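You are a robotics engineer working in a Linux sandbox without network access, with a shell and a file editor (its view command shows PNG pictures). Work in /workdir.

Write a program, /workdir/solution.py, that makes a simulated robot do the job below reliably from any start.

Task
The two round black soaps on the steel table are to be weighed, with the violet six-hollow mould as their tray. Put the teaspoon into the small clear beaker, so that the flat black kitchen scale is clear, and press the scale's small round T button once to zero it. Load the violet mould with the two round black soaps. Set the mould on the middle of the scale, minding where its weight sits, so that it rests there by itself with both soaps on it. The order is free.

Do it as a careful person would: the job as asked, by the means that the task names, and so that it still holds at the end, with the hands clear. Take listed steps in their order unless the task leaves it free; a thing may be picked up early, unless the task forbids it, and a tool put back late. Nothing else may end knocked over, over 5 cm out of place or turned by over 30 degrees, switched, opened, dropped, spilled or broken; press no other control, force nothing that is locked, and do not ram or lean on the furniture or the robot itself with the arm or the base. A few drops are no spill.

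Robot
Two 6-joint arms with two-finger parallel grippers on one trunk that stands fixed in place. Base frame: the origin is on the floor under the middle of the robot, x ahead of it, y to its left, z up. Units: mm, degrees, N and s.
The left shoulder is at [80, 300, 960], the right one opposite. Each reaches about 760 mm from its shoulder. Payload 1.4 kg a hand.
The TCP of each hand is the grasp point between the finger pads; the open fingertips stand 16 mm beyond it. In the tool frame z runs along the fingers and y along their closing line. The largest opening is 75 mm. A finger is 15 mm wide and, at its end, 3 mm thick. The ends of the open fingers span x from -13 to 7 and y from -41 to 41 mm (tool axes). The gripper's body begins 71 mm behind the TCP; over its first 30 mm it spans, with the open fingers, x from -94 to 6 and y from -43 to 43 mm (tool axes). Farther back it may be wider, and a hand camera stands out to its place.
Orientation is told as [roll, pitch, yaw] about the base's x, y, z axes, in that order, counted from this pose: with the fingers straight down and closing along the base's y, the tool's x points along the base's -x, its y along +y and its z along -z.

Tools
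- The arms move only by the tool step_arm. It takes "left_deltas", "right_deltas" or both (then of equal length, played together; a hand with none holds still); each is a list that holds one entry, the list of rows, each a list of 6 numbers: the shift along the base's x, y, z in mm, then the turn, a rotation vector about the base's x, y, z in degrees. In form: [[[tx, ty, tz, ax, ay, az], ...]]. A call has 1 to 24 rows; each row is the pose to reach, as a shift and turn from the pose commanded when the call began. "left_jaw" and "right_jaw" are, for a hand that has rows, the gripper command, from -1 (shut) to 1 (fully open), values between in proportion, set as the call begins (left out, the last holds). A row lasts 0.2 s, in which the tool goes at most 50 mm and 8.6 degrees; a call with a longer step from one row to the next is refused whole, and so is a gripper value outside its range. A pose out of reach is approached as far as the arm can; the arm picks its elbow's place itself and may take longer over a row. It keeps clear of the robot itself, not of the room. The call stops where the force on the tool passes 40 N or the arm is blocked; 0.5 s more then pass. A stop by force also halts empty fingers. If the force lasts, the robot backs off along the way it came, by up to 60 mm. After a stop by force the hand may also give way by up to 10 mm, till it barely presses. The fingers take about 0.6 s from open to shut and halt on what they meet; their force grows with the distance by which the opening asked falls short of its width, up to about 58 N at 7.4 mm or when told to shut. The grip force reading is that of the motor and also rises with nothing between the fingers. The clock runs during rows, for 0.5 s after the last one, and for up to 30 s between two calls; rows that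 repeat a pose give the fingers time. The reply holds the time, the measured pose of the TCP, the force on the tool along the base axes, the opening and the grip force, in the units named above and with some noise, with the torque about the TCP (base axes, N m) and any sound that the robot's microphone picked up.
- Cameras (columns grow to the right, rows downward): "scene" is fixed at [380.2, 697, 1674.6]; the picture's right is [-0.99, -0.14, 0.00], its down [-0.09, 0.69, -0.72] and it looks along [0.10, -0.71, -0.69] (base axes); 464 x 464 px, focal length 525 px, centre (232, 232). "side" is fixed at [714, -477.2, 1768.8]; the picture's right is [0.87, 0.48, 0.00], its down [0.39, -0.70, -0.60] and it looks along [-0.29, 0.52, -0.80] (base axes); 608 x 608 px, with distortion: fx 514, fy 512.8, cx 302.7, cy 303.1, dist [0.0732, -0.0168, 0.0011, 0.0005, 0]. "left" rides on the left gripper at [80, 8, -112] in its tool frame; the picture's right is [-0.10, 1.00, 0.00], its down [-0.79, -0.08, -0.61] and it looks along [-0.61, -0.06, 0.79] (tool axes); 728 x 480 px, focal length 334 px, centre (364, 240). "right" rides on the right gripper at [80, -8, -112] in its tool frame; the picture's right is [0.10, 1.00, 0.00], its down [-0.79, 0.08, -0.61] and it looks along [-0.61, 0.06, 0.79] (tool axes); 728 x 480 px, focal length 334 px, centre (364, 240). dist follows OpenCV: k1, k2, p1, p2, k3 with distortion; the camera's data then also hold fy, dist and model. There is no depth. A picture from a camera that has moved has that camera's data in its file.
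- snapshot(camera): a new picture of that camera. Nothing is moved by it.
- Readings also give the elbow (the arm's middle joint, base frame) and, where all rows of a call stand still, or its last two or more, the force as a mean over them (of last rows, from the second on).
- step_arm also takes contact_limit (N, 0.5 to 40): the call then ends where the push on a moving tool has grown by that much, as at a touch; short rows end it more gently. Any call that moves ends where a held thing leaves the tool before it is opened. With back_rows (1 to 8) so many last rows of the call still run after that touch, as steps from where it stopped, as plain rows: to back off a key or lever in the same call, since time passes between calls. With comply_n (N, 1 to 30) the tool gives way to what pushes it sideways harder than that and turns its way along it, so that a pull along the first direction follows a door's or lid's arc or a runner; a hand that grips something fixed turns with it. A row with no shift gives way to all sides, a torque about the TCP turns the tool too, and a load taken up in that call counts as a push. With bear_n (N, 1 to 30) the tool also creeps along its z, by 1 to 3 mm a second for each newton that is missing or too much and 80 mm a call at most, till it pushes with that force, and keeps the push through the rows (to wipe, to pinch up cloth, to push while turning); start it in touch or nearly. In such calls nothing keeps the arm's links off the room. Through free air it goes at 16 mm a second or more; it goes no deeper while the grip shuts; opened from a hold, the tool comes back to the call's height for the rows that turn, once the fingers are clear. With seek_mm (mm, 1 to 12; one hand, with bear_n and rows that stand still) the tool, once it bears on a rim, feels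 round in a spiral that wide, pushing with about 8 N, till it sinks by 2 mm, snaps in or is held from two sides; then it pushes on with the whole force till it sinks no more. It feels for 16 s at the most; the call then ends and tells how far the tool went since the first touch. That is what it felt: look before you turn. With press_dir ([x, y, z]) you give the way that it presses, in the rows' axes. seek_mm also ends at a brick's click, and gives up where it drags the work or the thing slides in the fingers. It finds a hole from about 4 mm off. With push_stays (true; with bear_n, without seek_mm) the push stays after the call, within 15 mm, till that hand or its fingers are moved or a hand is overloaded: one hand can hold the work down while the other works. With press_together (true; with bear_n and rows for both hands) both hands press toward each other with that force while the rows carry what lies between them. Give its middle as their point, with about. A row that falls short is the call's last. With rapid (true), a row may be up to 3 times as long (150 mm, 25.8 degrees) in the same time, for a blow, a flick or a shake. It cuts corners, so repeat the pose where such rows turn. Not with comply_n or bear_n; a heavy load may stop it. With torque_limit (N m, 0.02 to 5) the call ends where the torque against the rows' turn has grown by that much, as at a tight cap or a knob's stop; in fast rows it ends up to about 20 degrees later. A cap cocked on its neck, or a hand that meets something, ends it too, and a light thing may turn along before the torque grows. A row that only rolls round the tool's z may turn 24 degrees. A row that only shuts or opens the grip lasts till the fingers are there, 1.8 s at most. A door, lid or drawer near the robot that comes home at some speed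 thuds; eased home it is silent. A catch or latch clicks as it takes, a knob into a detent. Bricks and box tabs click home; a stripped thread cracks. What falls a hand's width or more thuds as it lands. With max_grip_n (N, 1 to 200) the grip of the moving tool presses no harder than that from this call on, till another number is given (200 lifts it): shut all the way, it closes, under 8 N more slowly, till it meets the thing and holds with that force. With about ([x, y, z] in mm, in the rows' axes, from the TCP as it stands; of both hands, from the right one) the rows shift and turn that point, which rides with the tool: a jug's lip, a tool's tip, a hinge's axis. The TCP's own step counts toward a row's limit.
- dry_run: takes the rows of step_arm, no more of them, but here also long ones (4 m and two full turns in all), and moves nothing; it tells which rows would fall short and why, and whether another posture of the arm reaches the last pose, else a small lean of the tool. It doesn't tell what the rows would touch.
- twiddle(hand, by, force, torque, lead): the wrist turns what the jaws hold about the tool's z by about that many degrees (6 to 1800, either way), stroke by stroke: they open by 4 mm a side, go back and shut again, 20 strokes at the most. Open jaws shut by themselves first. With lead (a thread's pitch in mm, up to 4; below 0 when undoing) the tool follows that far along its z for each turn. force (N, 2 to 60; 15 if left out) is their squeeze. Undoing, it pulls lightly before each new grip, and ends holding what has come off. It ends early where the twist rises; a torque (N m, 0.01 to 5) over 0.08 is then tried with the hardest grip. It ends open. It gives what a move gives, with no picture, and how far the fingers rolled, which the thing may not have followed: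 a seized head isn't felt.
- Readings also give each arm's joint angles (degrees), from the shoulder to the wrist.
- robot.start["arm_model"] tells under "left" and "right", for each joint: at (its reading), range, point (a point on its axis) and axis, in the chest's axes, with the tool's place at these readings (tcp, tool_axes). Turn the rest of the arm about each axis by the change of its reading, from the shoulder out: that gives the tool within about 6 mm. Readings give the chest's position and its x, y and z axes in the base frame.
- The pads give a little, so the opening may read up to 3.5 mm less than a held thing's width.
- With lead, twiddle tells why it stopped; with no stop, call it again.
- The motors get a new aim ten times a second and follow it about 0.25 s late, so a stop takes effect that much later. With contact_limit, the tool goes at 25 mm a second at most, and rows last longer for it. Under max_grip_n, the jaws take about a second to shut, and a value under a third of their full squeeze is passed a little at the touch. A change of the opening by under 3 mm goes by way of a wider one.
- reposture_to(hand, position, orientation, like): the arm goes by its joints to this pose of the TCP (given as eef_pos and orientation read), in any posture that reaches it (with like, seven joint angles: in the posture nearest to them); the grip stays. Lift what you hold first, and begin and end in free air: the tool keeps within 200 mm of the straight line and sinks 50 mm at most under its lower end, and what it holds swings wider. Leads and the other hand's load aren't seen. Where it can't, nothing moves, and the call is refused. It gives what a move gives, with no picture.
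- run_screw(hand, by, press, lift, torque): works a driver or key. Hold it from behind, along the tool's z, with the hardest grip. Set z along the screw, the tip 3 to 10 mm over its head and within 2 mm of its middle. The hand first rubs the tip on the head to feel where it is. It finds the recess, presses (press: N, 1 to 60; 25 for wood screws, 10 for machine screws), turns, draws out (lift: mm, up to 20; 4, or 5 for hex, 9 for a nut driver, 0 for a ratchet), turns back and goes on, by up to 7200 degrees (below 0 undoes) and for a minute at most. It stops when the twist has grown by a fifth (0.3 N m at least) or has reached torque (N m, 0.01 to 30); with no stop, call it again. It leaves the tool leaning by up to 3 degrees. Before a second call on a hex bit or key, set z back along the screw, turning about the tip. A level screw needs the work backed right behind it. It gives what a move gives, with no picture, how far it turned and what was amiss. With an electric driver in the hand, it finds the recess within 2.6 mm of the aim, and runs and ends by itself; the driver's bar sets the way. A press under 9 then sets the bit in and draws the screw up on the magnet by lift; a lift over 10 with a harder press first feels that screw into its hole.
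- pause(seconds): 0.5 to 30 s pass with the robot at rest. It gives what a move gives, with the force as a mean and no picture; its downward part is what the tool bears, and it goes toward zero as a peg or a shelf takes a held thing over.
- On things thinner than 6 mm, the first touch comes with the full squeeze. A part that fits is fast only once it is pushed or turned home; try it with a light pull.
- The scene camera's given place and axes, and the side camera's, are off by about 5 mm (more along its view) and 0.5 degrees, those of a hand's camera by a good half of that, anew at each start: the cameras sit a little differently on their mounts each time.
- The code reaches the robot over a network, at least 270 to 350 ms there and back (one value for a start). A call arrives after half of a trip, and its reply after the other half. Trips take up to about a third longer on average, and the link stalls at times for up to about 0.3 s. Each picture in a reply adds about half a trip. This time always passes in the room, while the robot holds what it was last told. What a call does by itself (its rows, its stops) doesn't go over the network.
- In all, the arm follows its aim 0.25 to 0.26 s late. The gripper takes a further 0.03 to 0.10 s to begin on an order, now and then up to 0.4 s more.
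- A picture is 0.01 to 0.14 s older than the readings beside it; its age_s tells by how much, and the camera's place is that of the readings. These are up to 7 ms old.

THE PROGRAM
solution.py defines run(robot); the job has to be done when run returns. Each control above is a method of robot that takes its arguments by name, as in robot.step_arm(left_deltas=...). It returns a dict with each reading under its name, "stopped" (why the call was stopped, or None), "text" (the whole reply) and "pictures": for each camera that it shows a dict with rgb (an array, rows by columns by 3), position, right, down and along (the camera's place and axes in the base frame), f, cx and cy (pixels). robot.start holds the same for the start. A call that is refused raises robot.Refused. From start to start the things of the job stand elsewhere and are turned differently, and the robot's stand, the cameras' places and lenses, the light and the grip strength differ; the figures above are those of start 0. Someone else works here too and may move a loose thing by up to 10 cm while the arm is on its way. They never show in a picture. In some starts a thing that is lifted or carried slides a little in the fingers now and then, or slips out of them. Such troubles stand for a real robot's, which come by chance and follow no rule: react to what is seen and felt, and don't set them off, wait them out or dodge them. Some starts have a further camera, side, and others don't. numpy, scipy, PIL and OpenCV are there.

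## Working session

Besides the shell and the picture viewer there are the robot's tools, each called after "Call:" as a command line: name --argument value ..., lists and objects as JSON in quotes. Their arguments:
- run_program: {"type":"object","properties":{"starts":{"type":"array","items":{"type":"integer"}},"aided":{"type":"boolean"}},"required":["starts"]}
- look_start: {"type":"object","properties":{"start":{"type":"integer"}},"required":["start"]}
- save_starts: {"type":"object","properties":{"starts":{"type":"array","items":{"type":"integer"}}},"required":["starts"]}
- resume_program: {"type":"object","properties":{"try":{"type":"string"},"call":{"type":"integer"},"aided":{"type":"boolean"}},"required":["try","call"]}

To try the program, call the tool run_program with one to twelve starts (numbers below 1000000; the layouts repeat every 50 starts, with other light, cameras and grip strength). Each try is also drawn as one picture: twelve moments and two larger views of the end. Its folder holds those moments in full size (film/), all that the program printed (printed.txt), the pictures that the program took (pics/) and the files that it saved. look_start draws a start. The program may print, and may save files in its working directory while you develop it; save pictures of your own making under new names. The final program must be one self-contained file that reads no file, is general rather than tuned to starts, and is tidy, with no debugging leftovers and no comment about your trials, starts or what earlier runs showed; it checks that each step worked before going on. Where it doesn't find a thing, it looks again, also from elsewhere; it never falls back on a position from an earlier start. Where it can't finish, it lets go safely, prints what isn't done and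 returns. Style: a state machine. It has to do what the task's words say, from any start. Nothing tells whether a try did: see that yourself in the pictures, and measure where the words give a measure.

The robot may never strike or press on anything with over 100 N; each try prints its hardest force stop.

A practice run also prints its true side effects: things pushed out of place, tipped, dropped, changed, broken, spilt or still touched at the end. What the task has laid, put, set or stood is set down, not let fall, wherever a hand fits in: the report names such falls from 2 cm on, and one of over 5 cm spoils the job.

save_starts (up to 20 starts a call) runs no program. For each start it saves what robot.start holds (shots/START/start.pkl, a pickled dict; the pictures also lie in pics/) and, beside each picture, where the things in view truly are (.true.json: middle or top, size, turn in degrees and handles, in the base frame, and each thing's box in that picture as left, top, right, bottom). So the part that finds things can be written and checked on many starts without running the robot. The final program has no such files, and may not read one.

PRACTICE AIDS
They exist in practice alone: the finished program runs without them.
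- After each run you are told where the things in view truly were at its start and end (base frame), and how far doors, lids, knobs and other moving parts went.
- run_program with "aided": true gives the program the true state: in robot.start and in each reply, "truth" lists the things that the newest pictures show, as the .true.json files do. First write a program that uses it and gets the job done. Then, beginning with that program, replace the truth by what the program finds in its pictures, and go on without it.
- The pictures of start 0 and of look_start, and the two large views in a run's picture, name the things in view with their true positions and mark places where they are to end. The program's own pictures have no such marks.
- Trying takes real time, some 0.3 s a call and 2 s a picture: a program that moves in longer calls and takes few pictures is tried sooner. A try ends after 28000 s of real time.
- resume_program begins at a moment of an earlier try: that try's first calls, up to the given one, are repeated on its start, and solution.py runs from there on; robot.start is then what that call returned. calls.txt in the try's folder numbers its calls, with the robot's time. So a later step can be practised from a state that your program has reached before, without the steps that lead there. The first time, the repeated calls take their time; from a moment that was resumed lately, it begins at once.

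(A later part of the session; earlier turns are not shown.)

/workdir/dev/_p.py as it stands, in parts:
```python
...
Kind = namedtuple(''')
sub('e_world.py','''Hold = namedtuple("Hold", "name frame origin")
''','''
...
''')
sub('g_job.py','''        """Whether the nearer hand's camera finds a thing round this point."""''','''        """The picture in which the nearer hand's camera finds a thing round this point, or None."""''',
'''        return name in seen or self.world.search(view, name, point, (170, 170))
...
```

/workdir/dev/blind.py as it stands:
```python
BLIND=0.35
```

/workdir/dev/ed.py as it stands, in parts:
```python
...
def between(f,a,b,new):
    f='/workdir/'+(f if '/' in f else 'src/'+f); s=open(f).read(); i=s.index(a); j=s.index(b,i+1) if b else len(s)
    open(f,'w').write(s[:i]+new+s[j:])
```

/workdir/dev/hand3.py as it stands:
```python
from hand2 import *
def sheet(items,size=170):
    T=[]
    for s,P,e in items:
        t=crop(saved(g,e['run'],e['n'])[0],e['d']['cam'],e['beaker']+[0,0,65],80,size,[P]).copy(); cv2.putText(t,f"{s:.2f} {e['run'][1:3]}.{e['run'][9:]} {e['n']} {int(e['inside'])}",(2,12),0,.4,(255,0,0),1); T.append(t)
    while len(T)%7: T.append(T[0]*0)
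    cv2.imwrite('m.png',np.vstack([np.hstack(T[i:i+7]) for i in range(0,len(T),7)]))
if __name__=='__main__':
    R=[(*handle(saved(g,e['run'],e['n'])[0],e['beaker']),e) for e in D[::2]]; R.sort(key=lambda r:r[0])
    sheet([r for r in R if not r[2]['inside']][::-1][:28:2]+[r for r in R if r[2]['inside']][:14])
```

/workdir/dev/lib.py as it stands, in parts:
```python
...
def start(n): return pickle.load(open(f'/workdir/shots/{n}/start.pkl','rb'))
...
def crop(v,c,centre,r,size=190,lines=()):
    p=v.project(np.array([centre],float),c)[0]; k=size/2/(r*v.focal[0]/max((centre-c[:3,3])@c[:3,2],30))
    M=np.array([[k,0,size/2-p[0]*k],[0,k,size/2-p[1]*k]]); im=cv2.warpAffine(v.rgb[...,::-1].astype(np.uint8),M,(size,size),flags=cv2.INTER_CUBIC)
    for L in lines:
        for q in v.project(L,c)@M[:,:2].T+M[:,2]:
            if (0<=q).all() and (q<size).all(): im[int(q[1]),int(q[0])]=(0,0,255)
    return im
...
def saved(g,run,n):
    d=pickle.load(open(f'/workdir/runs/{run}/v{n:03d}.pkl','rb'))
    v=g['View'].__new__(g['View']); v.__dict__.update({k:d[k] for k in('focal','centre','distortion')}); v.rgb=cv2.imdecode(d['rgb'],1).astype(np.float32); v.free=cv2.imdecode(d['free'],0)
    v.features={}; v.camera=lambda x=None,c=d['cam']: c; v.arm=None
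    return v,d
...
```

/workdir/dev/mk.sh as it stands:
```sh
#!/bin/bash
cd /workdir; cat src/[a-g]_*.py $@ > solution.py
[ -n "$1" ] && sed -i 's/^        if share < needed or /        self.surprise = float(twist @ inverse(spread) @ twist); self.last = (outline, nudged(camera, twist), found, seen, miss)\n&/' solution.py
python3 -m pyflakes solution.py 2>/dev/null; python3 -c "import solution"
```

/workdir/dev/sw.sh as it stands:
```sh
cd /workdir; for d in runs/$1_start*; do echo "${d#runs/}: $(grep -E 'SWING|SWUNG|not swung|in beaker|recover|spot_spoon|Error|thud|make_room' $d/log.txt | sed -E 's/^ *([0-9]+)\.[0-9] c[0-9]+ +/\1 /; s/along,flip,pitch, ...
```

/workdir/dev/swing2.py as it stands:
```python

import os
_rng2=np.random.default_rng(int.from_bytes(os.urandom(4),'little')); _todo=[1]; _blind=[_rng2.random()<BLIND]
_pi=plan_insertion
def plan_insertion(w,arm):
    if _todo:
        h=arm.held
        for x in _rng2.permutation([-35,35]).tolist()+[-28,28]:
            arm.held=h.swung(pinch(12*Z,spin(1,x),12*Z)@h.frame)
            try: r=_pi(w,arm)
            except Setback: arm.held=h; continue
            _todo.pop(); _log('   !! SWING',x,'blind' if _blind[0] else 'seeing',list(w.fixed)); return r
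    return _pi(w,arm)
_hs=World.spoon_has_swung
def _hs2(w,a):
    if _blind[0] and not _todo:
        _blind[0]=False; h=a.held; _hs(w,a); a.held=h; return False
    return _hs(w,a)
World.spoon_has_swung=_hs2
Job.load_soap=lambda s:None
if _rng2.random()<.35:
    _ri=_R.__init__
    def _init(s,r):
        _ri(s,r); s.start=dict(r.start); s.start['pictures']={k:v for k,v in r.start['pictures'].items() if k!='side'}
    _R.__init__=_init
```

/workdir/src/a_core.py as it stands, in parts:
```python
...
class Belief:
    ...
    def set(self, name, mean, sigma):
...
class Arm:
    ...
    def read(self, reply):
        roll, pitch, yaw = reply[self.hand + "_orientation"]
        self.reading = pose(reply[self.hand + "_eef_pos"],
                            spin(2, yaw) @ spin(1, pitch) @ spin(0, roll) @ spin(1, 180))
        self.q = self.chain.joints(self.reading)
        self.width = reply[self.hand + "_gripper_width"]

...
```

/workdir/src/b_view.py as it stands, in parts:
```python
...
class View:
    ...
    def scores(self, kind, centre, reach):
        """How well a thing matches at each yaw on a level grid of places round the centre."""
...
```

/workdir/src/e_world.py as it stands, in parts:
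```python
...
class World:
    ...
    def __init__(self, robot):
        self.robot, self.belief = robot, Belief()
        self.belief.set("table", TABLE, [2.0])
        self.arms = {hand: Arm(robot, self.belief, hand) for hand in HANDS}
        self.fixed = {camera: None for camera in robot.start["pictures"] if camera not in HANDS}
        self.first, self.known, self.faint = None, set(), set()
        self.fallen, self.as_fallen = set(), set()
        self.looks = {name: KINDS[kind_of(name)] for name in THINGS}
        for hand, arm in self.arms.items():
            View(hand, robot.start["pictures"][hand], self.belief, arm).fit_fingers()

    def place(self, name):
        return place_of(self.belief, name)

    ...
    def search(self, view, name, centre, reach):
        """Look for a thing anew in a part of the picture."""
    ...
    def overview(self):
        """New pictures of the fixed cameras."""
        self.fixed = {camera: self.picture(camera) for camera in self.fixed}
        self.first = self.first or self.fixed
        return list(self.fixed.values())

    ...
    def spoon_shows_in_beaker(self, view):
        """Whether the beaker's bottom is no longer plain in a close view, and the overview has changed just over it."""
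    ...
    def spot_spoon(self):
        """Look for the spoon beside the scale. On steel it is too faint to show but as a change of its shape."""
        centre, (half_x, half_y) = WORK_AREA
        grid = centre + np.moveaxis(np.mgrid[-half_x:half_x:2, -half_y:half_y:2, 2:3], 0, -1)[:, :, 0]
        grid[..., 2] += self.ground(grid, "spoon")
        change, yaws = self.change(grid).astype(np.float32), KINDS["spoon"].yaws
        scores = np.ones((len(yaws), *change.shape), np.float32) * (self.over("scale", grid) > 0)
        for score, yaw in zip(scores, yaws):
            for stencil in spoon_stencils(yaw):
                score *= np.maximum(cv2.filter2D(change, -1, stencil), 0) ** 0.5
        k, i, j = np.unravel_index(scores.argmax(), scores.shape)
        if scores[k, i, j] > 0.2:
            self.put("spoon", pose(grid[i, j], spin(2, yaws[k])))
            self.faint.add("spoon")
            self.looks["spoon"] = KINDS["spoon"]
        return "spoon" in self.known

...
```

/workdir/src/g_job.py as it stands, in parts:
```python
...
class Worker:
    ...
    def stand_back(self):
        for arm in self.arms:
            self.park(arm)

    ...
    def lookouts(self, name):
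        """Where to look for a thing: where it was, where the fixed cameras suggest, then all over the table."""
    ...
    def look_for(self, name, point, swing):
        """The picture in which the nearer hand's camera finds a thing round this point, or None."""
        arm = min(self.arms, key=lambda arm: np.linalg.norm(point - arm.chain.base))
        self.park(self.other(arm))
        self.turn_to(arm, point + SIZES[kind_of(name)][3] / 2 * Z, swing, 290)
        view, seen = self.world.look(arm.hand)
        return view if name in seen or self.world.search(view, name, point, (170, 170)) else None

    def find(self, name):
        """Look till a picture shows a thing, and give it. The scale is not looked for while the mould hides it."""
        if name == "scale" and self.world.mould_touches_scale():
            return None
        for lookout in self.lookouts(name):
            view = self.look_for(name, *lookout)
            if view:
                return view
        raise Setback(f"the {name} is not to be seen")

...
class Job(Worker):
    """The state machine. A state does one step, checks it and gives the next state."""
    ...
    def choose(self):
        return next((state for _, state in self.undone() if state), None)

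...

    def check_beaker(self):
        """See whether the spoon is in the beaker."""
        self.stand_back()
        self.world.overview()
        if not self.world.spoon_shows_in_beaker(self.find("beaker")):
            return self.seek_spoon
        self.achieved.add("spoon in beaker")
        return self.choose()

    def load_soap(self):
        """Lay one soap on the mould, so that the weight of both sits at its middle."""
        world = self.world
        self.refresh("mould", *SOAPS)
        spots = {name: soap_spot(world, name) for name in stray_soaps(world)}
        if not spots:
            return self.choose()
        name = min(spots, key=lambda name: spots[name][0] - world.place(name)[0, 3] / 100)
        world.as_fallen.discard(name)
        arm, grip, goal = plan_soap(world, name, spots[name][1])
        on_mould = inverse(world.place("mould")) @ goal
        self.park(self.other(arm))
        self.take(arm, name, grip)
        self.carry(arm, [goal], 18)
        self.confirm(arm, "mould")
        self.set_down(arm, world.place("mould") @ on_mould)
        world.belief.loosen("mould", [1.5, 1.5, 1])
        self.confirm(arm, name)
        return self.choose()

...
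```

Call:
run_program --starts '[238,161,162,163,164,165,167,168,169,170,171,172]' --aided true

```text
start 238: the program ran to its end; ended at 155 s after 74 calls; force stops 0; side effects: none; picture: runs/043_start238/film.png
truly, at the start (base frame, mm): teaspoon middle [552.0, 87.0, 925.0], turned -113.0 degrees; lab beaker middle [491.0, 286.0, 947.0], turned 164.0 degrees; kitchen scale tare button middle [484.0, 45.0, 919.0], slid to -0.0 (shut 0.0, open 2.0); round charcoal soap middle [480.0, -330.0, 912.0], turned -90.0 degrees; left violet soap mould middle [520.0, -130.0, 915.0], turned 0.0 degrees; round charcoal soap middle [600.0, -330.0, 912.0], turned -90.0 degrees; kitchen scale pan top [588.0, 100.0, 918.0], turned -90.0 degrees; kitchen scale middle [570.0, 100.0, 909.0], turned -90.0 degrees
truly, at the end (base frame, mm): teaspoon middle [473.0, 279.0, 966.0], turned -127.0 degrees; lab beaker middle [507.0, 316.0, 947.0], turned 156.0 degrees; kitchen scale tare button middle [484.0, 45.0, 919.0], slid to -0.0 (shut 0.0, open 2.0); round charcoal soap middle [480.0, -330.0, 912.0], turned -90.0 degrees; left violet soap mould middle [520.0, -130.0, 915.0], turned 0.0 degrees; round charcoal soap middle [600.0, -330.0, 912.0], turned -90.0 degrees; kitchen scale pan top [588.0, 100.0, 918.0], turned -90.0 degrees; kitchen scale middle [570.0, 100.0, 909.0], turned -90.0 degrees
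truly, parts that move: kitchen scale tare button slides from 0 (shut) to 2 (open) mm: -0 at the start, -0 to -0 on the way, -0 at the end; induction plate heat dial turns from 210 (shut) to 0 (open) degrees: 210 at the start, 210 to 210 on the way, 210 at the end
clear_scale: no hand can get the spoon into the beaker from where it lies
Not done: putting the spoon into the beaker: it does not show there
Not done: loading the mould with both soaps
Not done: zeroing the scale
Not done: setting the mould on the middle of the scale
Not done: the last check

start 161: the program ran to its end; ended at 241 s after 122 calls; force stops 0; side effects: none; picture: runs/043_start161/film.png
truly, at the start (base frame, mm): teaspoon middle [600.0, 121.0, 925.0], turned -3.0 degrees; lab beaker middle [555.0, 291.0, 947.0], turned -10.0 degrees; kitchen scale tare button middle [484.0, 95.0, 919.0], slid to -0.0 (shut 0.0, open 2.0); round charcoal soap middle [480.0, -280.0, 912.0], turned -90.0 degrees; left violet soap mould middle [520.0, -80.0, 915.0], turned 0.0 degrees; round charcoal soap middle [600.0, -280.0, 912.0], turned -90.0 degrees; kitchen scale pan top [588.0, 150.0, 918.0], turned -90.0 degrees; kitchen scale middle [570.0, 150.0, 909.0], turned -90.0 degrees
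truly, at the end (base frame, mm): teaspoon middle [588.0, 331.0, 971.0], turned -158.0 degrees; lab beaker middle [568.0, 319.0, 947.0], turned -2.0 degrees; kitchen scale tare button middle [484.0, 95.0, 919.0], slid to -0.0 (shut 0.0, open 2.0); round charcoal soap middle [480.0, -280.0, 912.0], turned -90.0 degrees; left violet soap mould middle [520.0, -80.0, 915.0], turned 0.0 degrees; round charcoal soap middle [600.0, -280.0, 912.0], turned -90.0 degrees; kitchen scale pan top [588.0, 150.0, 918.0], turned -90.0 degrees; kitchen scale middle [570.0, 150.0, 909.0], turned -90.0 degrees; jug of lye solution middle [840.0, 350.0, 972.0], turned 110.0 degrees; splash goggles middle [766.0, 541.0, 919.0], turned -87.0 degrees
truly, parts that move: kitchen scale tare button slides from 0 (shut) to 2 (open) mm: -0 at the start, -0 to -0 on the way, -0 at the end
Not done: loading the mould with both soaps
Not done: zeroing the scale
Not done: setting the mould on the middle of the scale
Not done: the last check

start 162: the program ran to its end; ended at 103 s after 58 calls; force stops 0; side effects: none; picture: runs/043_start162/film.png
truly, at the start (base frame, mm): teaspoon middle [517.0, 135.0, 925.0], turned -96.0 degrees; lab beaker middle [553.0, 381.0, 947.0], turned 151.0 degrees; kitchen scale tare button middle [484.0, 45.0, 919.0], slid to -0.0 (shut 0.0, open 2.0); round charcoal soap middle [480.0, -330.0, 912.0], turned -90.0 degrees; left violet soap mould middle [520.0, -130.0, 915.0], turned 0.0 degrees; round charcoal soap middle [600.0, -330.0, 912.0], turned -90.0 degrees; kitchen scale pan top [588.0, 100.0, 918.0], turned -90.0 degrees; kitchen scale middle [570.0, 100.0, 909.0], turned -90.0 degrees
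truly, at the end (base frame, mm): teaspoon middle [568.0, 398.0, 972.0], turned -143.0 degrees; lab beaker middle [553.0, 381.0, 947.0], turned 151.0 degrees; kitchen scale tare button middle [484.0, 45.0, 919.0], slid to -0.0 (shut 0.0, open 2.0); round charcoal soap middle [480.0, -330.0, 912.0], turned -90.0 degrees; left violet soap mould middle [520.0, -130.0, 915.0], turned 0.0 degrees; round charcoal soap middle [600.0, -330.0, 912.0], turned -90.0 degrees; kitchen scale pan top [588.0, 100.0, 918.0], turned -90.0 degrees; kitchen scale middle [570.0, 100.0, 909.0], turned -90.0 degrees; splash goggles middle [766.0, 491.0, 919.0], turned -87.0 degrees; jug of lye solution middle [840.0, 300.0, 972.0], turned 110.0 degrees
truly, parts that move: kitchen scale tare button slides from 0 (shut) to 2 (open) mm: -0 at the start, -0 to -0 on the way, -0 at the end
Not done: loading the mould with both soaps
Not done: zeroing the scale
Not done: setting the mould on the middle of the scale
Not done: the last check

start 163: the program ran to its end; ended at 333 s after 165 calls; force stops 0; side effects: none; picture: runs/043_start163/film.png
truly, at the start (base frame, mm): teaspoon middle [531.0, 167.0, 925.0], turned -133.0 degrees; lab beaker middle [510.0, 389.0, 947.0], turned 78.0 degrees; kitchen scale tare button middle [484.0, 95.0, 919.0], slid to -0.0 (shut 0.0, open 2.0); round charcoal soap middle [480.0, -280.0, 912.0], turned -90.0 degrees; left violet soap mould middle [520.0, -80.0, 915.0], turned 0.0 degrees; round charcoal soap middle [600.0, -280.0, 912.0], turned -90.0 degrees; kitchen scale pan top [588.0, 150.0, 918.0], turned -90.0 degrees; kitchen scale middle [570.0, 150.0, 909.0], turned -90.0 degrees
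truly, at the end (base frame, mm): teaspoon middle [490.0, 420.0, 971.0], turned -104.0 degrees; lab beaker middle [482.0, 397.0, 947.0], turned 73.0 degrees; kitchen scale tare button middle [484.0, 95.0, 919.0], slid to -0.0 (shut 0.0, open 2.0); round charcoal soap middle [480.0, -280.0, 912.0], turned -90.0 degrees; left violet soap mould middle [520.0, -80.0, 915.0], turned 0.0 degrees; round charcoal soap middle [600.0, -280.0, 912.0], turned -90.0 degrees; kitchen scale pan top [588.0, 150.0, 918.0], turned -90.0 degrees; kitchen scale middle [570.0, 150.0, 909.0], turned -90.0 degrees; splash goggles middle [766.0, 541.0, 919.0], turned -87.0 degrees
truly, parts that move: kitchen scale tare button slides from 0 (shut) to 2 (open) mm: -0 at the start, -0 to -0 on the way, -0 at the end; induction plate heat dial turns from 210 (shut) to 0 (open) degrees: 210 at the start, 210 to 210 on the way, 210 at the end
clear_scale: the spoon is not held well (0.1 mm)
Not done: loading the mould with both soaps
Not done: zeroing the scale
Not done: setting the mould on the middle of the scale
Not done: the last check

start 164: the program ran to its end; ended at 214 s after 111 calls; force stops 0; side effects: none; picture: runs/043_start164/film.png
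truly, at the start (base frame, mm): teaspoon middle [524.0, 178.0, 925.0], turned -55.0 degrees; lab beaker middle [652.0, 312.0, 947.0], turned -73.0 degrees; kitchen scale tare button middle [484.0, 95.0, 919.0], slid to -0.0 (shut 0.0, open 2.0); round charcoal soap middle [480.0, -280.0, 912.0], turned -90.0 degrees; left violet soap mould middle [520.0, -80.0, 915.0], turned 0.0 degrees; round charcoal soap middle [600.0, -280.0, 912.0], turned -90.0 degrees; kitchen scale pan top [588.0, 150.0, 918.0], turned -90.0 degrees; kitchen scale middle [570.0, 150.0, 909.0], turned -90.0 degrees
truly, at the end (base frame, mm): teaspoon middle [625.0, 310.0, 968.0], turned -178.0 degrees; lab beaker middle [667.0, 312.0, 947.0], turned -74.0 degrees; kitchen scale tare button middle [484.0, 95.0, 919.0], slid to -0.0 (shut 0.0, open 2.0); round charcoal soap middle [480.0, -280.0, 912.0], turned -90.0 degrees; left violet soap mould middle [520.0, -80.0, 915.0], turned 0.0 degrees; round charcoal soap middle [600.0, -280.0, 912.0], turned -90.0 degrees; kitchen scale pan top [588.0, 150.0, 918.0], turned -90.0 degrees; kitchen scale middle [570.0, 150.0, 909.0], turned -90.0 degrees; jug of lye solution middle [840.0, 350.0, 972.0], turned 110.0 degrees; splash goggles middle [766.0, 541.0, 919.0], turned -87.0 degrees; lid middle [880.0, 590.0, 1133.0], turned -70.0 degrees; bottle of olive oil middle [880.0, 590.0, 1019.0], turned -70.0 degrees
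truly, parts that move: kitchen scale tare button slides from 0 (shut) to 2 (open) mm: -0 at the start, -0 to -0 on the way, -0 at the end; blender's run key slides from 0 (shut) to 2 (open) mm: -0 at the start, -0 to -0 on the way, -0 at the end; induction plate heat dial turns from 210 (shut) to 0 (open) degrees: 210 at the start, 210 to 210 on the way, 210 at the end
clear_scale: the spoon has rolled in the fingers
recover: the left arm was stopped: stopped in row 1 (left hand): the held thing left the tool; the commanded pose is now the measured one
Not done: loading the mould with both soaps
Not done: zeroing the scale
Not done: setting the mould on the middle of the scale
Not done: the last check

start 165: the program ran to its end; ended at 166 s after 84 calls; force stops 0; side effects: none; picture: runs/043_start165/film.png
truly, at the start (base frame, mm): teaspoon middle [508.0, 83.0, 925.0], turned -56.0 degrees; lab beaker middle [595.0, 296.0, 947.0], turned -57.0 degrees; kitchen scale tare button middle [484.0, 45.0, 919.0], slid to -0.0 (shut 0.0, open 2.0); round charcoal soap middle [480.0, -330.0, 912.0], turned -90.0 degrees; left violet soap mould middle [520.0, -130.0, 915.0], turned 0.0 degrees; round charcoal soap middle [600.0, -330.0, 912.0], turned -90.0 degrees; kitchen scale pan top [588.0, 100.0, 918.0], turned -90.0 degrees; kitchen scale middle [570.0, 100.0, 909.0], turned -90.0 degrees
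truly, at the end (base frame, mm): teaspoon middle [611.0, 269.0, 970.0], turned 95.0 degrees; lab beaker middle [606.0, 290.0, 947.0], turned -59.0 degrees; kitchen scale tare button middle [484.0, 45.0, 919.0], slid to -0.0 (shut 0.0, open 2.0); round charcoal soap middle [480.0, -330.0, 912.0], turned -90.0 degrees; left violet soap mould middle [520.0, -130.0, 915.0], turned 0.0 degrees; round charcoal soap middle [600.0, -330.0, 912.0], turned -90.0 degrees; kitchen scale pan top [588.0, 100.0, 918.0], turned -90.0 degrees; kitchen scale middle [570.0, 100.0, 909.0], turned -90.0 degrees; splash goggles middle [766.0, 491.0, 919.0], turned -87.0 degrees; jug of lye solution middle [840.0, 300.0, 972.0], turned 110.0 degrees
truly, parts that move: kitchen scale tare button slides from 0 (shut) to 2 (open) mm: -0 at the start, -0 to -0 on the way, -0 at the end; blender's run key slides from 0 (shut) to 2 (open) mm: -0 at the start, -0 to -0 on the way, -0 at the end; induction plate heat dial turns from 210 (shut) to 0 (open) degrees: 210 at the start, 210 to 210 on the way, 210 at the end
Not done: loading the mould with both soaps
Not done: zeroing the scale
Not done: setting the mould on the middle of the scale
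Not done: the last check

start 167: the program ran to its end; ended at 925 s after 419 calls; force stops 0; side effects: none; picture: runs/043_start167/film.png
truly, at the start (base frame, mm): teaspoon middle [559.0, 127.0, 925.0], turned -87.0 degrees; lab beaker middle [525.0, 290.0, 947.0], turned -82.0 degrees; kitchen scale tare button middle [484.0, 45.0, 919.0], slid to -0.0 (shut 0.0, open 2.0); round charcoal soap middle [480.0, -330.0, 912.0], turned -90.0 degrees; left violet soap mould middle [520.0, -130.0, 915.0], turned 0.0 degrees; round charcoal soap middle [600.0, -330.0, 912.0], turned -90.0 degrees; kitchen scale pan top [588.0, 100.0, 918.0], turned -90.0 degrees; kitchen scale middle [570.0, 100.0, 909.0], turned -90.0 degrees
truly, at the end (base frame, mm): teaspoon middle [517.0, 271.0, 966.0], turned -145.0 degrees; lab beaker middle [544.0, 313.0, 947.0], turned -84.0 degrees; kitchen scale tare button middle [484.0, 45.0, 919.0], slid to -0.0 (shut 0.0, open 2.0); round charcoal soap middle [480.0, -330.0, 912.0], turned -90.0 degrees; left violet soap mould middle [520.0, -130.0, 915.0], turned 0.0 degrees; round charcoal soap middle [600.0, -330.0, 912.0], turned -90.0 degrees; kitchen scale pan top [588.0, 100.0, 918.0], turned -90.0 degrees; kitchen scale middle [570.0, 100.0, 909.0], turned -90.0 degrees
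truly, parts that move: kitchen scale tare button slides from 0 (shut) to 2 (open) mm: -0 at the start, -0 to -0 on the way, -0 at the end
clear_scale: the spoon is not held well (0.1 mm)
clear_scale: the spoon is not held well (0.0 mm)
clear_scale: the spoon is not held well (0.5 mm)
clear_scale: the spoon is not where it was
clear_scale: the spoon is not held well (0.0 mm)
clear_scale: the spoon is not held well (0.0 mm)
clear_scale: the spoon is not held well (0.0 mm)
clear_scale: the spoon is not held well (0.0 mm)
clear_scale: the spoon is not held well (0.0 mm)
clear_scale: the spoon is not held well (0.0 mm)
clear_scale: the spoon is not held well (0.2 mm)
clear_scale: the spoon is not where it was
clear_scale: the spoon is not held well (0.1 mm)
Not done: putting the spoon into the beaker: it does not show there
Not done: loading the mould with both soaps
Not done: zeroing the scale
Not done: setting the mould on the middle of the scale
Not done: the last check

start 168: the program ran to its end; ended at 152 s after 78 calls; force stops 0; side effects: none; picture: runs/043_start168/film.png
truly, at the start (base frame, mm): teaspoon middle [509.0, 38.0, 925.0], turned 84.0 degrees; lab beaker middle [602.0, 222.0, 947.0], turned -34.0 degrees; kitchen scale tare button middle [484.0, -5.0, 919.0], slid to -0.0 (shut 0.0, open 2.0); round charcoal soap middle [480.0, -380.0, 912.0], turned -90.0 degrees; left violet soap mould middle [520.0, -180.0, 915.0], turned 0.0 degrees; round charcoal soap middle [600.0, -380.0, 912.0], turned -90.0 degrees; kitchen scale pan top [588.0, 50.0, 918.0], turned -90.0 degrees; kitchen scale middle [570.0, 50.0, 909.0], turned -90.0 degrees
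truly, at the end (base frame, mm): teaspoon middle [623.0, 225.0, 970.0], turned -173.0 degrees; lab beaker middle [602.0, 222.0, 947.0], turned -34.0 degrees; kitchen scale tare button middle [484.0, -5.0, 919.0], slid to -0.0 (shut 0.0, open 2.0); round charcoal soap middle [480.0, -380.0, 912.0], turned -90.0 degrees; left violet soap mould middle [520.0, -180.0, 915.0], turned 0.0 degrees; round charcoal soap middle [600.0, -380.0, 912.0], turned -90.0 degrees; kitchen scale pan top [588.0, 50.0, 918.0], turned -90.0 degrees; kitchen scale middle [570.0, 50.0, 909.0], turned -90.0 degrees; splash goggles middle [766.0, 441.0, 919.0], turned -87.0 degrees; jug of lye solution middle [840.0, 250.0, 972.0], turned 110.0 degrees
truly, parts that move: kitchen scale tare button slides from 0 (shut) to 2 (open) mm: -0 at the start, -0 to -0 on the way, -0 at the end; induction plate heat dial turns from 210 (shut) to 0 (open) degrees: 210 at the start, 210 to 210 on the way, 210 at the end
Not done: loading the mould with both soaps
Not done: zeroing the scale
Not done: setting the mould on the middle of the scale
Not done: the last check

start 169: the program ran to its end; ended at 344 s after 170 calls; force stops 0; side effects: none; picture: runs/043_start169/film.png
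truly, at the start (base frame, mm): teaspoon middle [609.0, 124.0, 925.0], turned -158.0 degrees; lab beaker middle [497.0, 397.0, 947.0], turned -146.0 degrees; kitchen scale tare button middle [484.0, 45.0, 919.0], slid to -0.0 (shut 0.0, open 2.0); round charcoal soap middle [480.0, -330.0, 912.0], turned -90.0 degrees; left violet soap mould middle [520.0, -130.0, 915.0], turned 0.0 degrees; round charcoal soap middle [600.0, -330.0, 912.0], turned -90.0 degrees; kitchen scale pan top [588.0, 100.0, 918.0], turned -90.0 degrees; kitchen scale middle [570.0, 100.0, 909.0], turned -90.0 degrees
truly, at the end (base frame, mm): teaspoon middle [487.0, 394.0, 972.0], turned 131.0 degrees; lab beaker middle [470.0, 409.0, 947.0], turned -162.0 degrees; kitchen scale tare button middle [484.0, 45.0, 919.0], slid to -0.0 (shut 0.0, open 2.0); round charcoal soap middle [480.0, -330.0, 912.0], turned -90.0 degrees; left violet soap mould middle [520.0, -130.0, 915.0], turned 0.0 degrees; round charcoal soap middle [600.0, -330.0, 912.0], turned -90.0 degrees; kitchen scale pan top [588.0, 100.0, 918.0], turned -90.0 degrees; kitchen scale middle [570.0, 100.0, 909.0], turned -90.0 degrees; splash goggles middle [766.0, 491.0, 919.0], turned -87.0 degrees
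truly, parts that move: kitchen scale tare button slides from 0 (shut) to 2 (open) mm: -0 at the start, -0 to -0 on the way, -0 at the end; blender's run key slides from 0 (shut) to 2 (open) mm: -0 at the start, -0 to -0 on the way, -0 at the end; induction plate heat dial turns from 210 (shut) to 0 (open) degrees: 210 at the start, 210 to 210 on the way, 210 at the end
clear_scale: the spoon is not held well (0.0 mm)
Not done: loading the mould with both soaps
Not done: zeroing the scale
Not done: setting the mould on the middle of the scale
Not done: the last check

start 170: the program ran to its end; ended at 109 s after 56 calls; force stops 0; side effects: none; picture: runs/043_start170/film.png
truly, at the start (base frame, mm): teaspoon middle [573.0, 127.0, 925.0], turned -15.0 degrees; lab beaker middle [578.0, 315.0, 947.0], turned -8.0 degrees; kitchen scale tare button middle [484.0, 45.0, 919.0], slid to -0.0 (shut 0.0, open 2.0); round charcoal soap middle [480.0, -330.0, 912.0], turned -90.0 degrees; left violet soap mould middle [520.0, -130.0, 915.0], turned 0.0 degrees; round charcoal soap middle [600.0, -330.0, 912.0], turned -90.0 degrees; kitchen scale pan top [588.0, 100.0, 918.0], turned -90.0 degrees; kitchen scale middle [570.0, 100.0, 909.0], turned -90.0 degrees
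truly, at the end (base frame, mm): teaspoon middle [570.0, 328.0, 964.0], turned -48.0 degrees; lab beaker middle [570.0, 320.0, 947.0], turned -9.0 degrees; kitchen scale tare button middle [484.0, 45.0, 919.0], slid to -0.0 (shut 0.0, open 2.0); round charcoal soap middle [480.0, -330.0, 912.0], turned -90.0 degrees; left violet soap mould middle [520.0, -130.0, 915.0], turned 0.0 degrees; round charcoal soap middle [600.0, -330.0, 912.0], turned -90.0 degrees; kitchen scale pan top [588.0, 100.0, 918.0], turned -90.0 degrees; kitchen scale middle [570.0, 100.0, 909.0], turned -90.0 degrees; splash goggles middle [766.0, 491.0, 919.0], turned -87.0 degrees; jug of lye solution middle [840.0, 300.0, 972.0], turned 110.0 degrees
truly, parts that move: kitchen scale tare button slides from 0 (shut) to 2 (open) mm: -0 at the start, -0 to -0 on the way, -0 at the end; blender's run key slides from 0 (shut) to 2 (open) mm: -0 at the start, -0 to -0 on the way, -0 at the end
Not done: loading the mould with both soaps
Not done: zeroing the scale
Not done: setting the mould on the middle of the scale
Not done: the last check

start 171: the program ran to its end; ended at 127 s after 77 calls; force stops 0; side effects: none; picture: runs/043_start171/film.png
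truly, at the start (base frame, mm): teaspoon middle [592.0, 71.0, 925.0], turned 4.0 degrees; lab beaker middle [556.0, 196.0, 947.0], turned -71.0 degrees; kitchen scale tare button middle [484.0, -5.0, 919.0], slid to -0.0 (shut 0.0, open 2.0); round charcoal soap middle [480.0, -380.0, 912.0], turned -90.0 degrees; left violet soap mould middle [520.0, -180.0, 915.0], turned 0.0 degrees; round charcoal soap middle [600.0, -380.0, 912.0], turned -90.0 degrees; kitchen scale pan top [588.0, 50.0, 918.0], turned -90.0 degrees; kitchen scale middle [570.0, 50.0, 909.0], turned -90.0 degrees
truly, at the end (base frame, mm): teaspoon middle [534.0, 238.0, 968.0], turned -68.0 degrees; lab beaker middle [542.0, 219.0, 947.0], turned -66.0 degrees; kitchen scale tare button middle [484.0, -5.0, 919.0], slid to -0.0 (shut 0.0, open 2.0); round charcoal soap middle [480.0, -380.0, 912.0], turned -90.0 degrees; left violet soap mould middle [520.0, -180.0, 915.0], turned 0.0 degrees; round charcoal soap middle [600.0, -380.0, 912.0], turned -90.0 degrees; kitchen scale pan top [588.0, 50.0, 918.0], turned -90.0 degrees; kitchen scale middle [570.0, 50.0, 909.0], turned -90.0 degrees; splash goggles middle [766.0, 441.0, 919.0], turned -87.0 degrees; jug of lye solution middle [840.0, 250.0, 972.0], turned 110.0 degrees
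truly, parts that move: kitchen scale tare button slides from 0 (shut) to 2 (open) mm: -0 at the start, -0 to -0 on the way, -0 at the end; blender's run key slides from 0 (shut) to 2 (open) mm: -0 at the start, -0 to -0 on the way, -0 at the end
Not done: loading the mould with both soaps
Not done: zeroing the scale
Not done: setting the mould on the middle of the scale
Not done: the last check

start 172: the program ran to its end; ended at 218 s after 109 calls; force stops 0; side effects: none; picture: runs/043_start172/film.png
truly, at the start (base frame, mm): teaspoon middle [514.0, 190.0, 925.0], turned -22.0 degrees; lab beaker middle [536.0, 343.0, 947.0], turned 94.0 degrees; kitchen scale tare button middle [484.0, 95.0, 919.0], slid to -0.0 (shut 0.0, open 2.0); round charcoal soap middle [480.0, -280.0, 912.0], turned -90.0 degrees; left violet soap mould middle [520.0, -80.0, 915.0], turned 0.0 degrees; round charcoal soap middle [600.0, -280.0, 912.0], turned -90.0 degrees; kitchen scale pan top [588.0, 150.0, 918.0], turned -90.0 degrees; kitchen scale middle [570.0, 150.0, 909.0], turned -90.0 degrees
truly, at the end (base frame, mm): teaspoon middle [582.0, 343.0, 971.0], turned -123.0 degrees; lab beaker middle [569.0, 324.0, 947.0], turned 89.0 degrees; kitchen scale tare button middle [484.0, 95.0, 919.0], slid to -0.0 (shut 0.0, open 2.0); round charcoal soap middle [480.0, -280.0, 912.0], turned -90.0 degrees; left violet soap mould middle [520.0, -80.0, 915.0], turned 0.0 degrees; round charcoal soap middle [600.0, -280.0, 912.0], turned -90.0 degrees; kitchen scale pan top [588.0, 150.0, 918.0], turned -90.0 degrees; kitchen scale middle [570.0, 150.0, 909.0], turned -90.0 degrees; jug of lye solution middle [840.0, 350.0, 972.0], turned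 110.0 degrees; splash goggles middle [766.0, 541.0, 919.0], turned -87.0 degrees
truly, parts that move: kitchen scale tare button slides from 0 (shut) to 2 (open) mm: -0 at the start, -0 to -0 on the way, -0 at the end
clear_scale: the spoon is not where it was
Not done: loading the mould with both soaps
Not done: zeroing the scale
Not done: setting the mould on the middle of the scale
Not done: the last check
```

```bash
bash /workdir/dev/sw.sh 043
```

```text
043_start161: 37 ===== make_room |92 !! SWING 35 seeing ['scene']|101 not swung bowl [ 567 327 1040] [([ 540, 369, 1046])]|137 in beaker False 0.024|150 spot_spoon True [518 318 900] 68 {'name': 'teaspoon', 'centre': [517, 314, 907], 'size|150 ===== make_room |222 not swung bowl [ 567 327 1044] [([ 573, 321, 1046])]|239 in beaker True 0.340|
043_start162: 72 !! SWING -35 seeing ['scene', 'side']|79 SWUNG bowl [ 517 350 1051] [([ 526, 354, 1047])]|83 not swung bowl [ 548 382 1033] [([ 558, 388, 1031])]|102 in beaker True 0.395|
043_start163: 66 !! SWING -35 blind ['scene', 'side']|71 SWUNG bowl [ 483 365 1055] [([ 486, 360, 1050])]|88 in beaker False 0.043|103 spot_spoon True [556 386 899] -152 {'name': 'teaspoon', 'centre': [555, 385, 907], 'si|129 ===== recover the spoon is not held well (0 mm)|163 in beaker False 0.039|184 spot_spoon False|198 spot_spoon True [556 386 899] -152 {'name': 'teaspoon', 'centre': [555, 385, 907], 'si|198 ===== make_room |314 not swung bowl [ 483 401 1043] [([ 486, 401, 1040])]|332 in beaker True 0.365|
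043_start164: 102 ===== recover the spoon has rolled in the fingers|103 ===== recover the left arm was stopped: stopped in row 1 (left hand): the held thing l|162 !! SWING -35 blind ['scene']|171 SWUNG bowl [ 602 317 1046] [([ 609, 310, 1042])]|212 in beaker True 0.407|
043_start165: 64 !! SWING 35 blind ['scene', 'side']|74 SWUNG bowl [ 566 337 1048] [([ 568, 339, 1049])]|93 in beaker False 0.046|108 spot_spoon True [560 266 899] 92 {'name': 'teaspoon', 'centre': [563, 264, 907], 'size|146 not swung bowl [ 609 287 1042] [([ 613, 295, 1046])]|165 in beaker True 0.382|
043_start167: 66 !! SWING -35 blind ['scene', 'side']|71 SWUNG bowl [ 496 263 1052] [([ 503, 262, 1052])]|93 in beaker False 0.049|107 spot_spoon True [476 428 899] 100 {'name': 'teaspoon', 'centre': [517, 271, 966], 'siz|129 ===== recover the spoon is not held well (0 mm)|180 spot_spoon True [478 428 899] 100 {'name': 'teaspoon', 'centre': [517, 271, 966], 'siz|201 ===== recover the spoon is not held well (0 mm)|252 spot_spoon True [478 428 899] 100 {'name': 'teaspoon', 'centre': [517, 271, 966], 'siz|277 ===== recover the spoon is not held well (0 mm)|309 ===== recover the spoon is not where it was|337 spot_spoon True [478 428 899] 100 {'name': 'teaspoon', 'centre': [517, 271, 966], 'siz|360 ===== recover the spoon is not held well (0 mm)|412 spot_spoon True [478 428 899] 100 {'name': 'teaspoon', 'centre': [517, 271, 966], 'siz|434 ===== recover the spoon is not held well (0 mm)|487 spot_spoon True 
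043_start168: 118 !! SWING -35 seeing ['scene', 'side']|128 SWUNG bowl [ 567 218 1041] [([ 562, 214, 1040])]|133 not swung bowl [ 603 224 1039] [([ 601, 223, 1037])]|151 in beaker True 0.369|
043_start169: 100 !! SWING -35 blind ['scene']|105 SWUNG bowl [ 477 355 1055] [([ 478, 357, 1057])]|122 in beaker False 0.058|138 spot_spoon True [560 398 900] -144 {'name': 'teaspoon', 'centre': [549, 394, 907], 'si|160 ===== recover the spoon is not held well (0 mm)|193 in beaker False 0.042|215 spot_spoon True [560 400 900] -144 {'name': 'teaspoon', 'centre': [549, 394, 907], 'si|215 ===== make_room |324 not swung bowl [ 465 408 1040] [([ 480, 402, 1041])]|343 in beaker True 0.516|
043_start170: 64 !! SWING 35 seeing ['scene', 'side']|73 SWUNG bowl [ 555 365 1048] [([ 553, 361, 1050])]|88 not swung bowl [ 579 318 1045] [([ 582, 312, 1047])]|108 in beaker True 0.243|
043_start171: 39 ===== make_room |94 !! SWING 28 seeing ['scene', 'side']|102 SWUNG bowl [ 533 253 1033] [([ 528, 250, 1034])]|106 not swung bowl [ 552 215 1045] [([ 544, 212, 1047])]|126 in beaker True 0.280|
043_start172: 50 ===== recover the spoon is not where it was|82 !! SWING 35 blind ['scene', 'side']|90 SWUNG bowl [ 511 314 1047] [([ 517, 311, 1051])]|109 in beaker False 0.033|132 spot_spoon True [492 380 900] -76 {'name': 'teaspoon', 'centre': [496, 379, 907], 'siz|132 ===== make_room |197 not swung bowl [ 570 328 1034] [([ 577, 325, 1030])]|217 in beaker True 0.383|
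043_start238: 81 !! SWING -35 seeing ['scene']|86 not swung bowl [ 483 287 1045] [([ 465, 257, 1053])]|127 in beaker False 0.028|149 spot_spoon True [722 -48 900] 92 {'name': 'teaspoon', 'centre': [473, 279, 966], 'size|149 ===== recover no hand can get the spoon into the beaker from where it lies|
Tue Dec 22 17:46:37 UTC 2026
```

```bash
cd /workdir/dev; cat > hand7.py <<'E'
from hand3 import *
T=[]
for run in('043_start164','043_start167','043_start238'):
    L=open(f'/workdir/runs/{run}/log.txt').read(); L=L[:re.search('in beaker (True|False)',L).start()]; ns=[int(x) for x in re.findall(r'pic (\d+)',L)][-2:]
    for n in ns:
        v,d=saved(g,run,n); b=d['truth']['beaker'][0]['centre']; T.append(crop(v,d['cam'],np.array(b,float),95,200))
cv2.imwrite('m.png',np.hstack(T))
E
python3 hand7.py
```

```text
(no output)
```

View /workdir/dev/m.png

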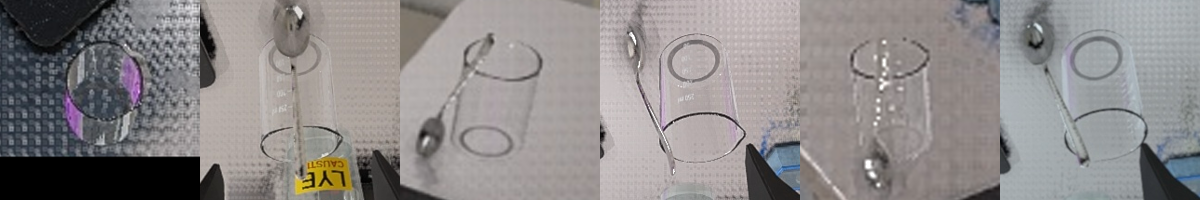

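```bash
cd /workdir/dev; ./p <<'E'
sub('g_job.py','''    def find(self, name):
''','''    def find(self, name, aside=0):
''','''        for lookout in self.lookouts(name):
            view = self.look_for(name, *lookout)
''','''        for point, swing in self.lookouts(name):
            view = self.look_for(name, point, swing + aside)
''')
between('g_job.py','    def check_beaker','    def load_soap','''    def check_beaker(self):
        """See whether the spoon is in the beaker; from two sides if it does not show or the beaker has been pushed."""
        world, was = self.world, self.world.place("beaker")
        self.stand_back()
        world.overview()
        inside = world.spoon_shows_in_beaker(self.find("beaker"))
        if not inside or np.linalg.norm((world.place("beaker") - was)[:2, 3]) > 10:
            inside = all(world.spoon_shows_in_beaker(self.find("beaker", aside)) for aside in (-35, 35))
        if not inside:
            world.fallen.add("spoon")
            return self.seek_spoon
        self.achieved.add("spoon in beaker")
        return self.choose()

''')
sub('e_world.py','''        self.fallen, self.as_fallen = set(), set()
''','''        self.fallen, self.as_fallen, self.spoon_spots = set(), set(), []
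''',
'''        """Look for the spoon beside the scale. On steel it is too faint to show but as a change of its shape."""
''','''        """Look for the spoon beside the scale. On steel it is too faint to show but as a change of its shape.

        Spots that have been tried count for less each time."""
''',
'''        k, i, j = np.unravel_index(scores.argmax(), scores.shape)
        if scores[k, i, j] > 0.2:
''','''        scores *= (scores > 0.2) * (1 - sum(np.linalg.norm(grid - spot, axis=-1) < 30 for spot in self.spoon_spots) / 4)
        k, i, j = np.unravel_index(scores.argmax(), scores.shape)
        if scores[k, i, j] > 0:
            self.spoon_spots.append(grid[i, j])
''')
E
cat > both.py <<'E'

_cb=Job.check_beaker
def check_beaker(s):
    r=_cb(s)
    if "spoon in beaker" in s.achieved:
        for a in(-35,35): s.world.spoon_shows_in_beaker(s.find("beaker",a))
    return r
Job.check_beaker=check_beaker
E
echo 'BLIND=0.6' > blind.py; ./mk.sh dev/debug.py dev/blind.py dev/swing2.py dev/both.py; awk 'length>120' ../src/*.py
```

```text
built
```

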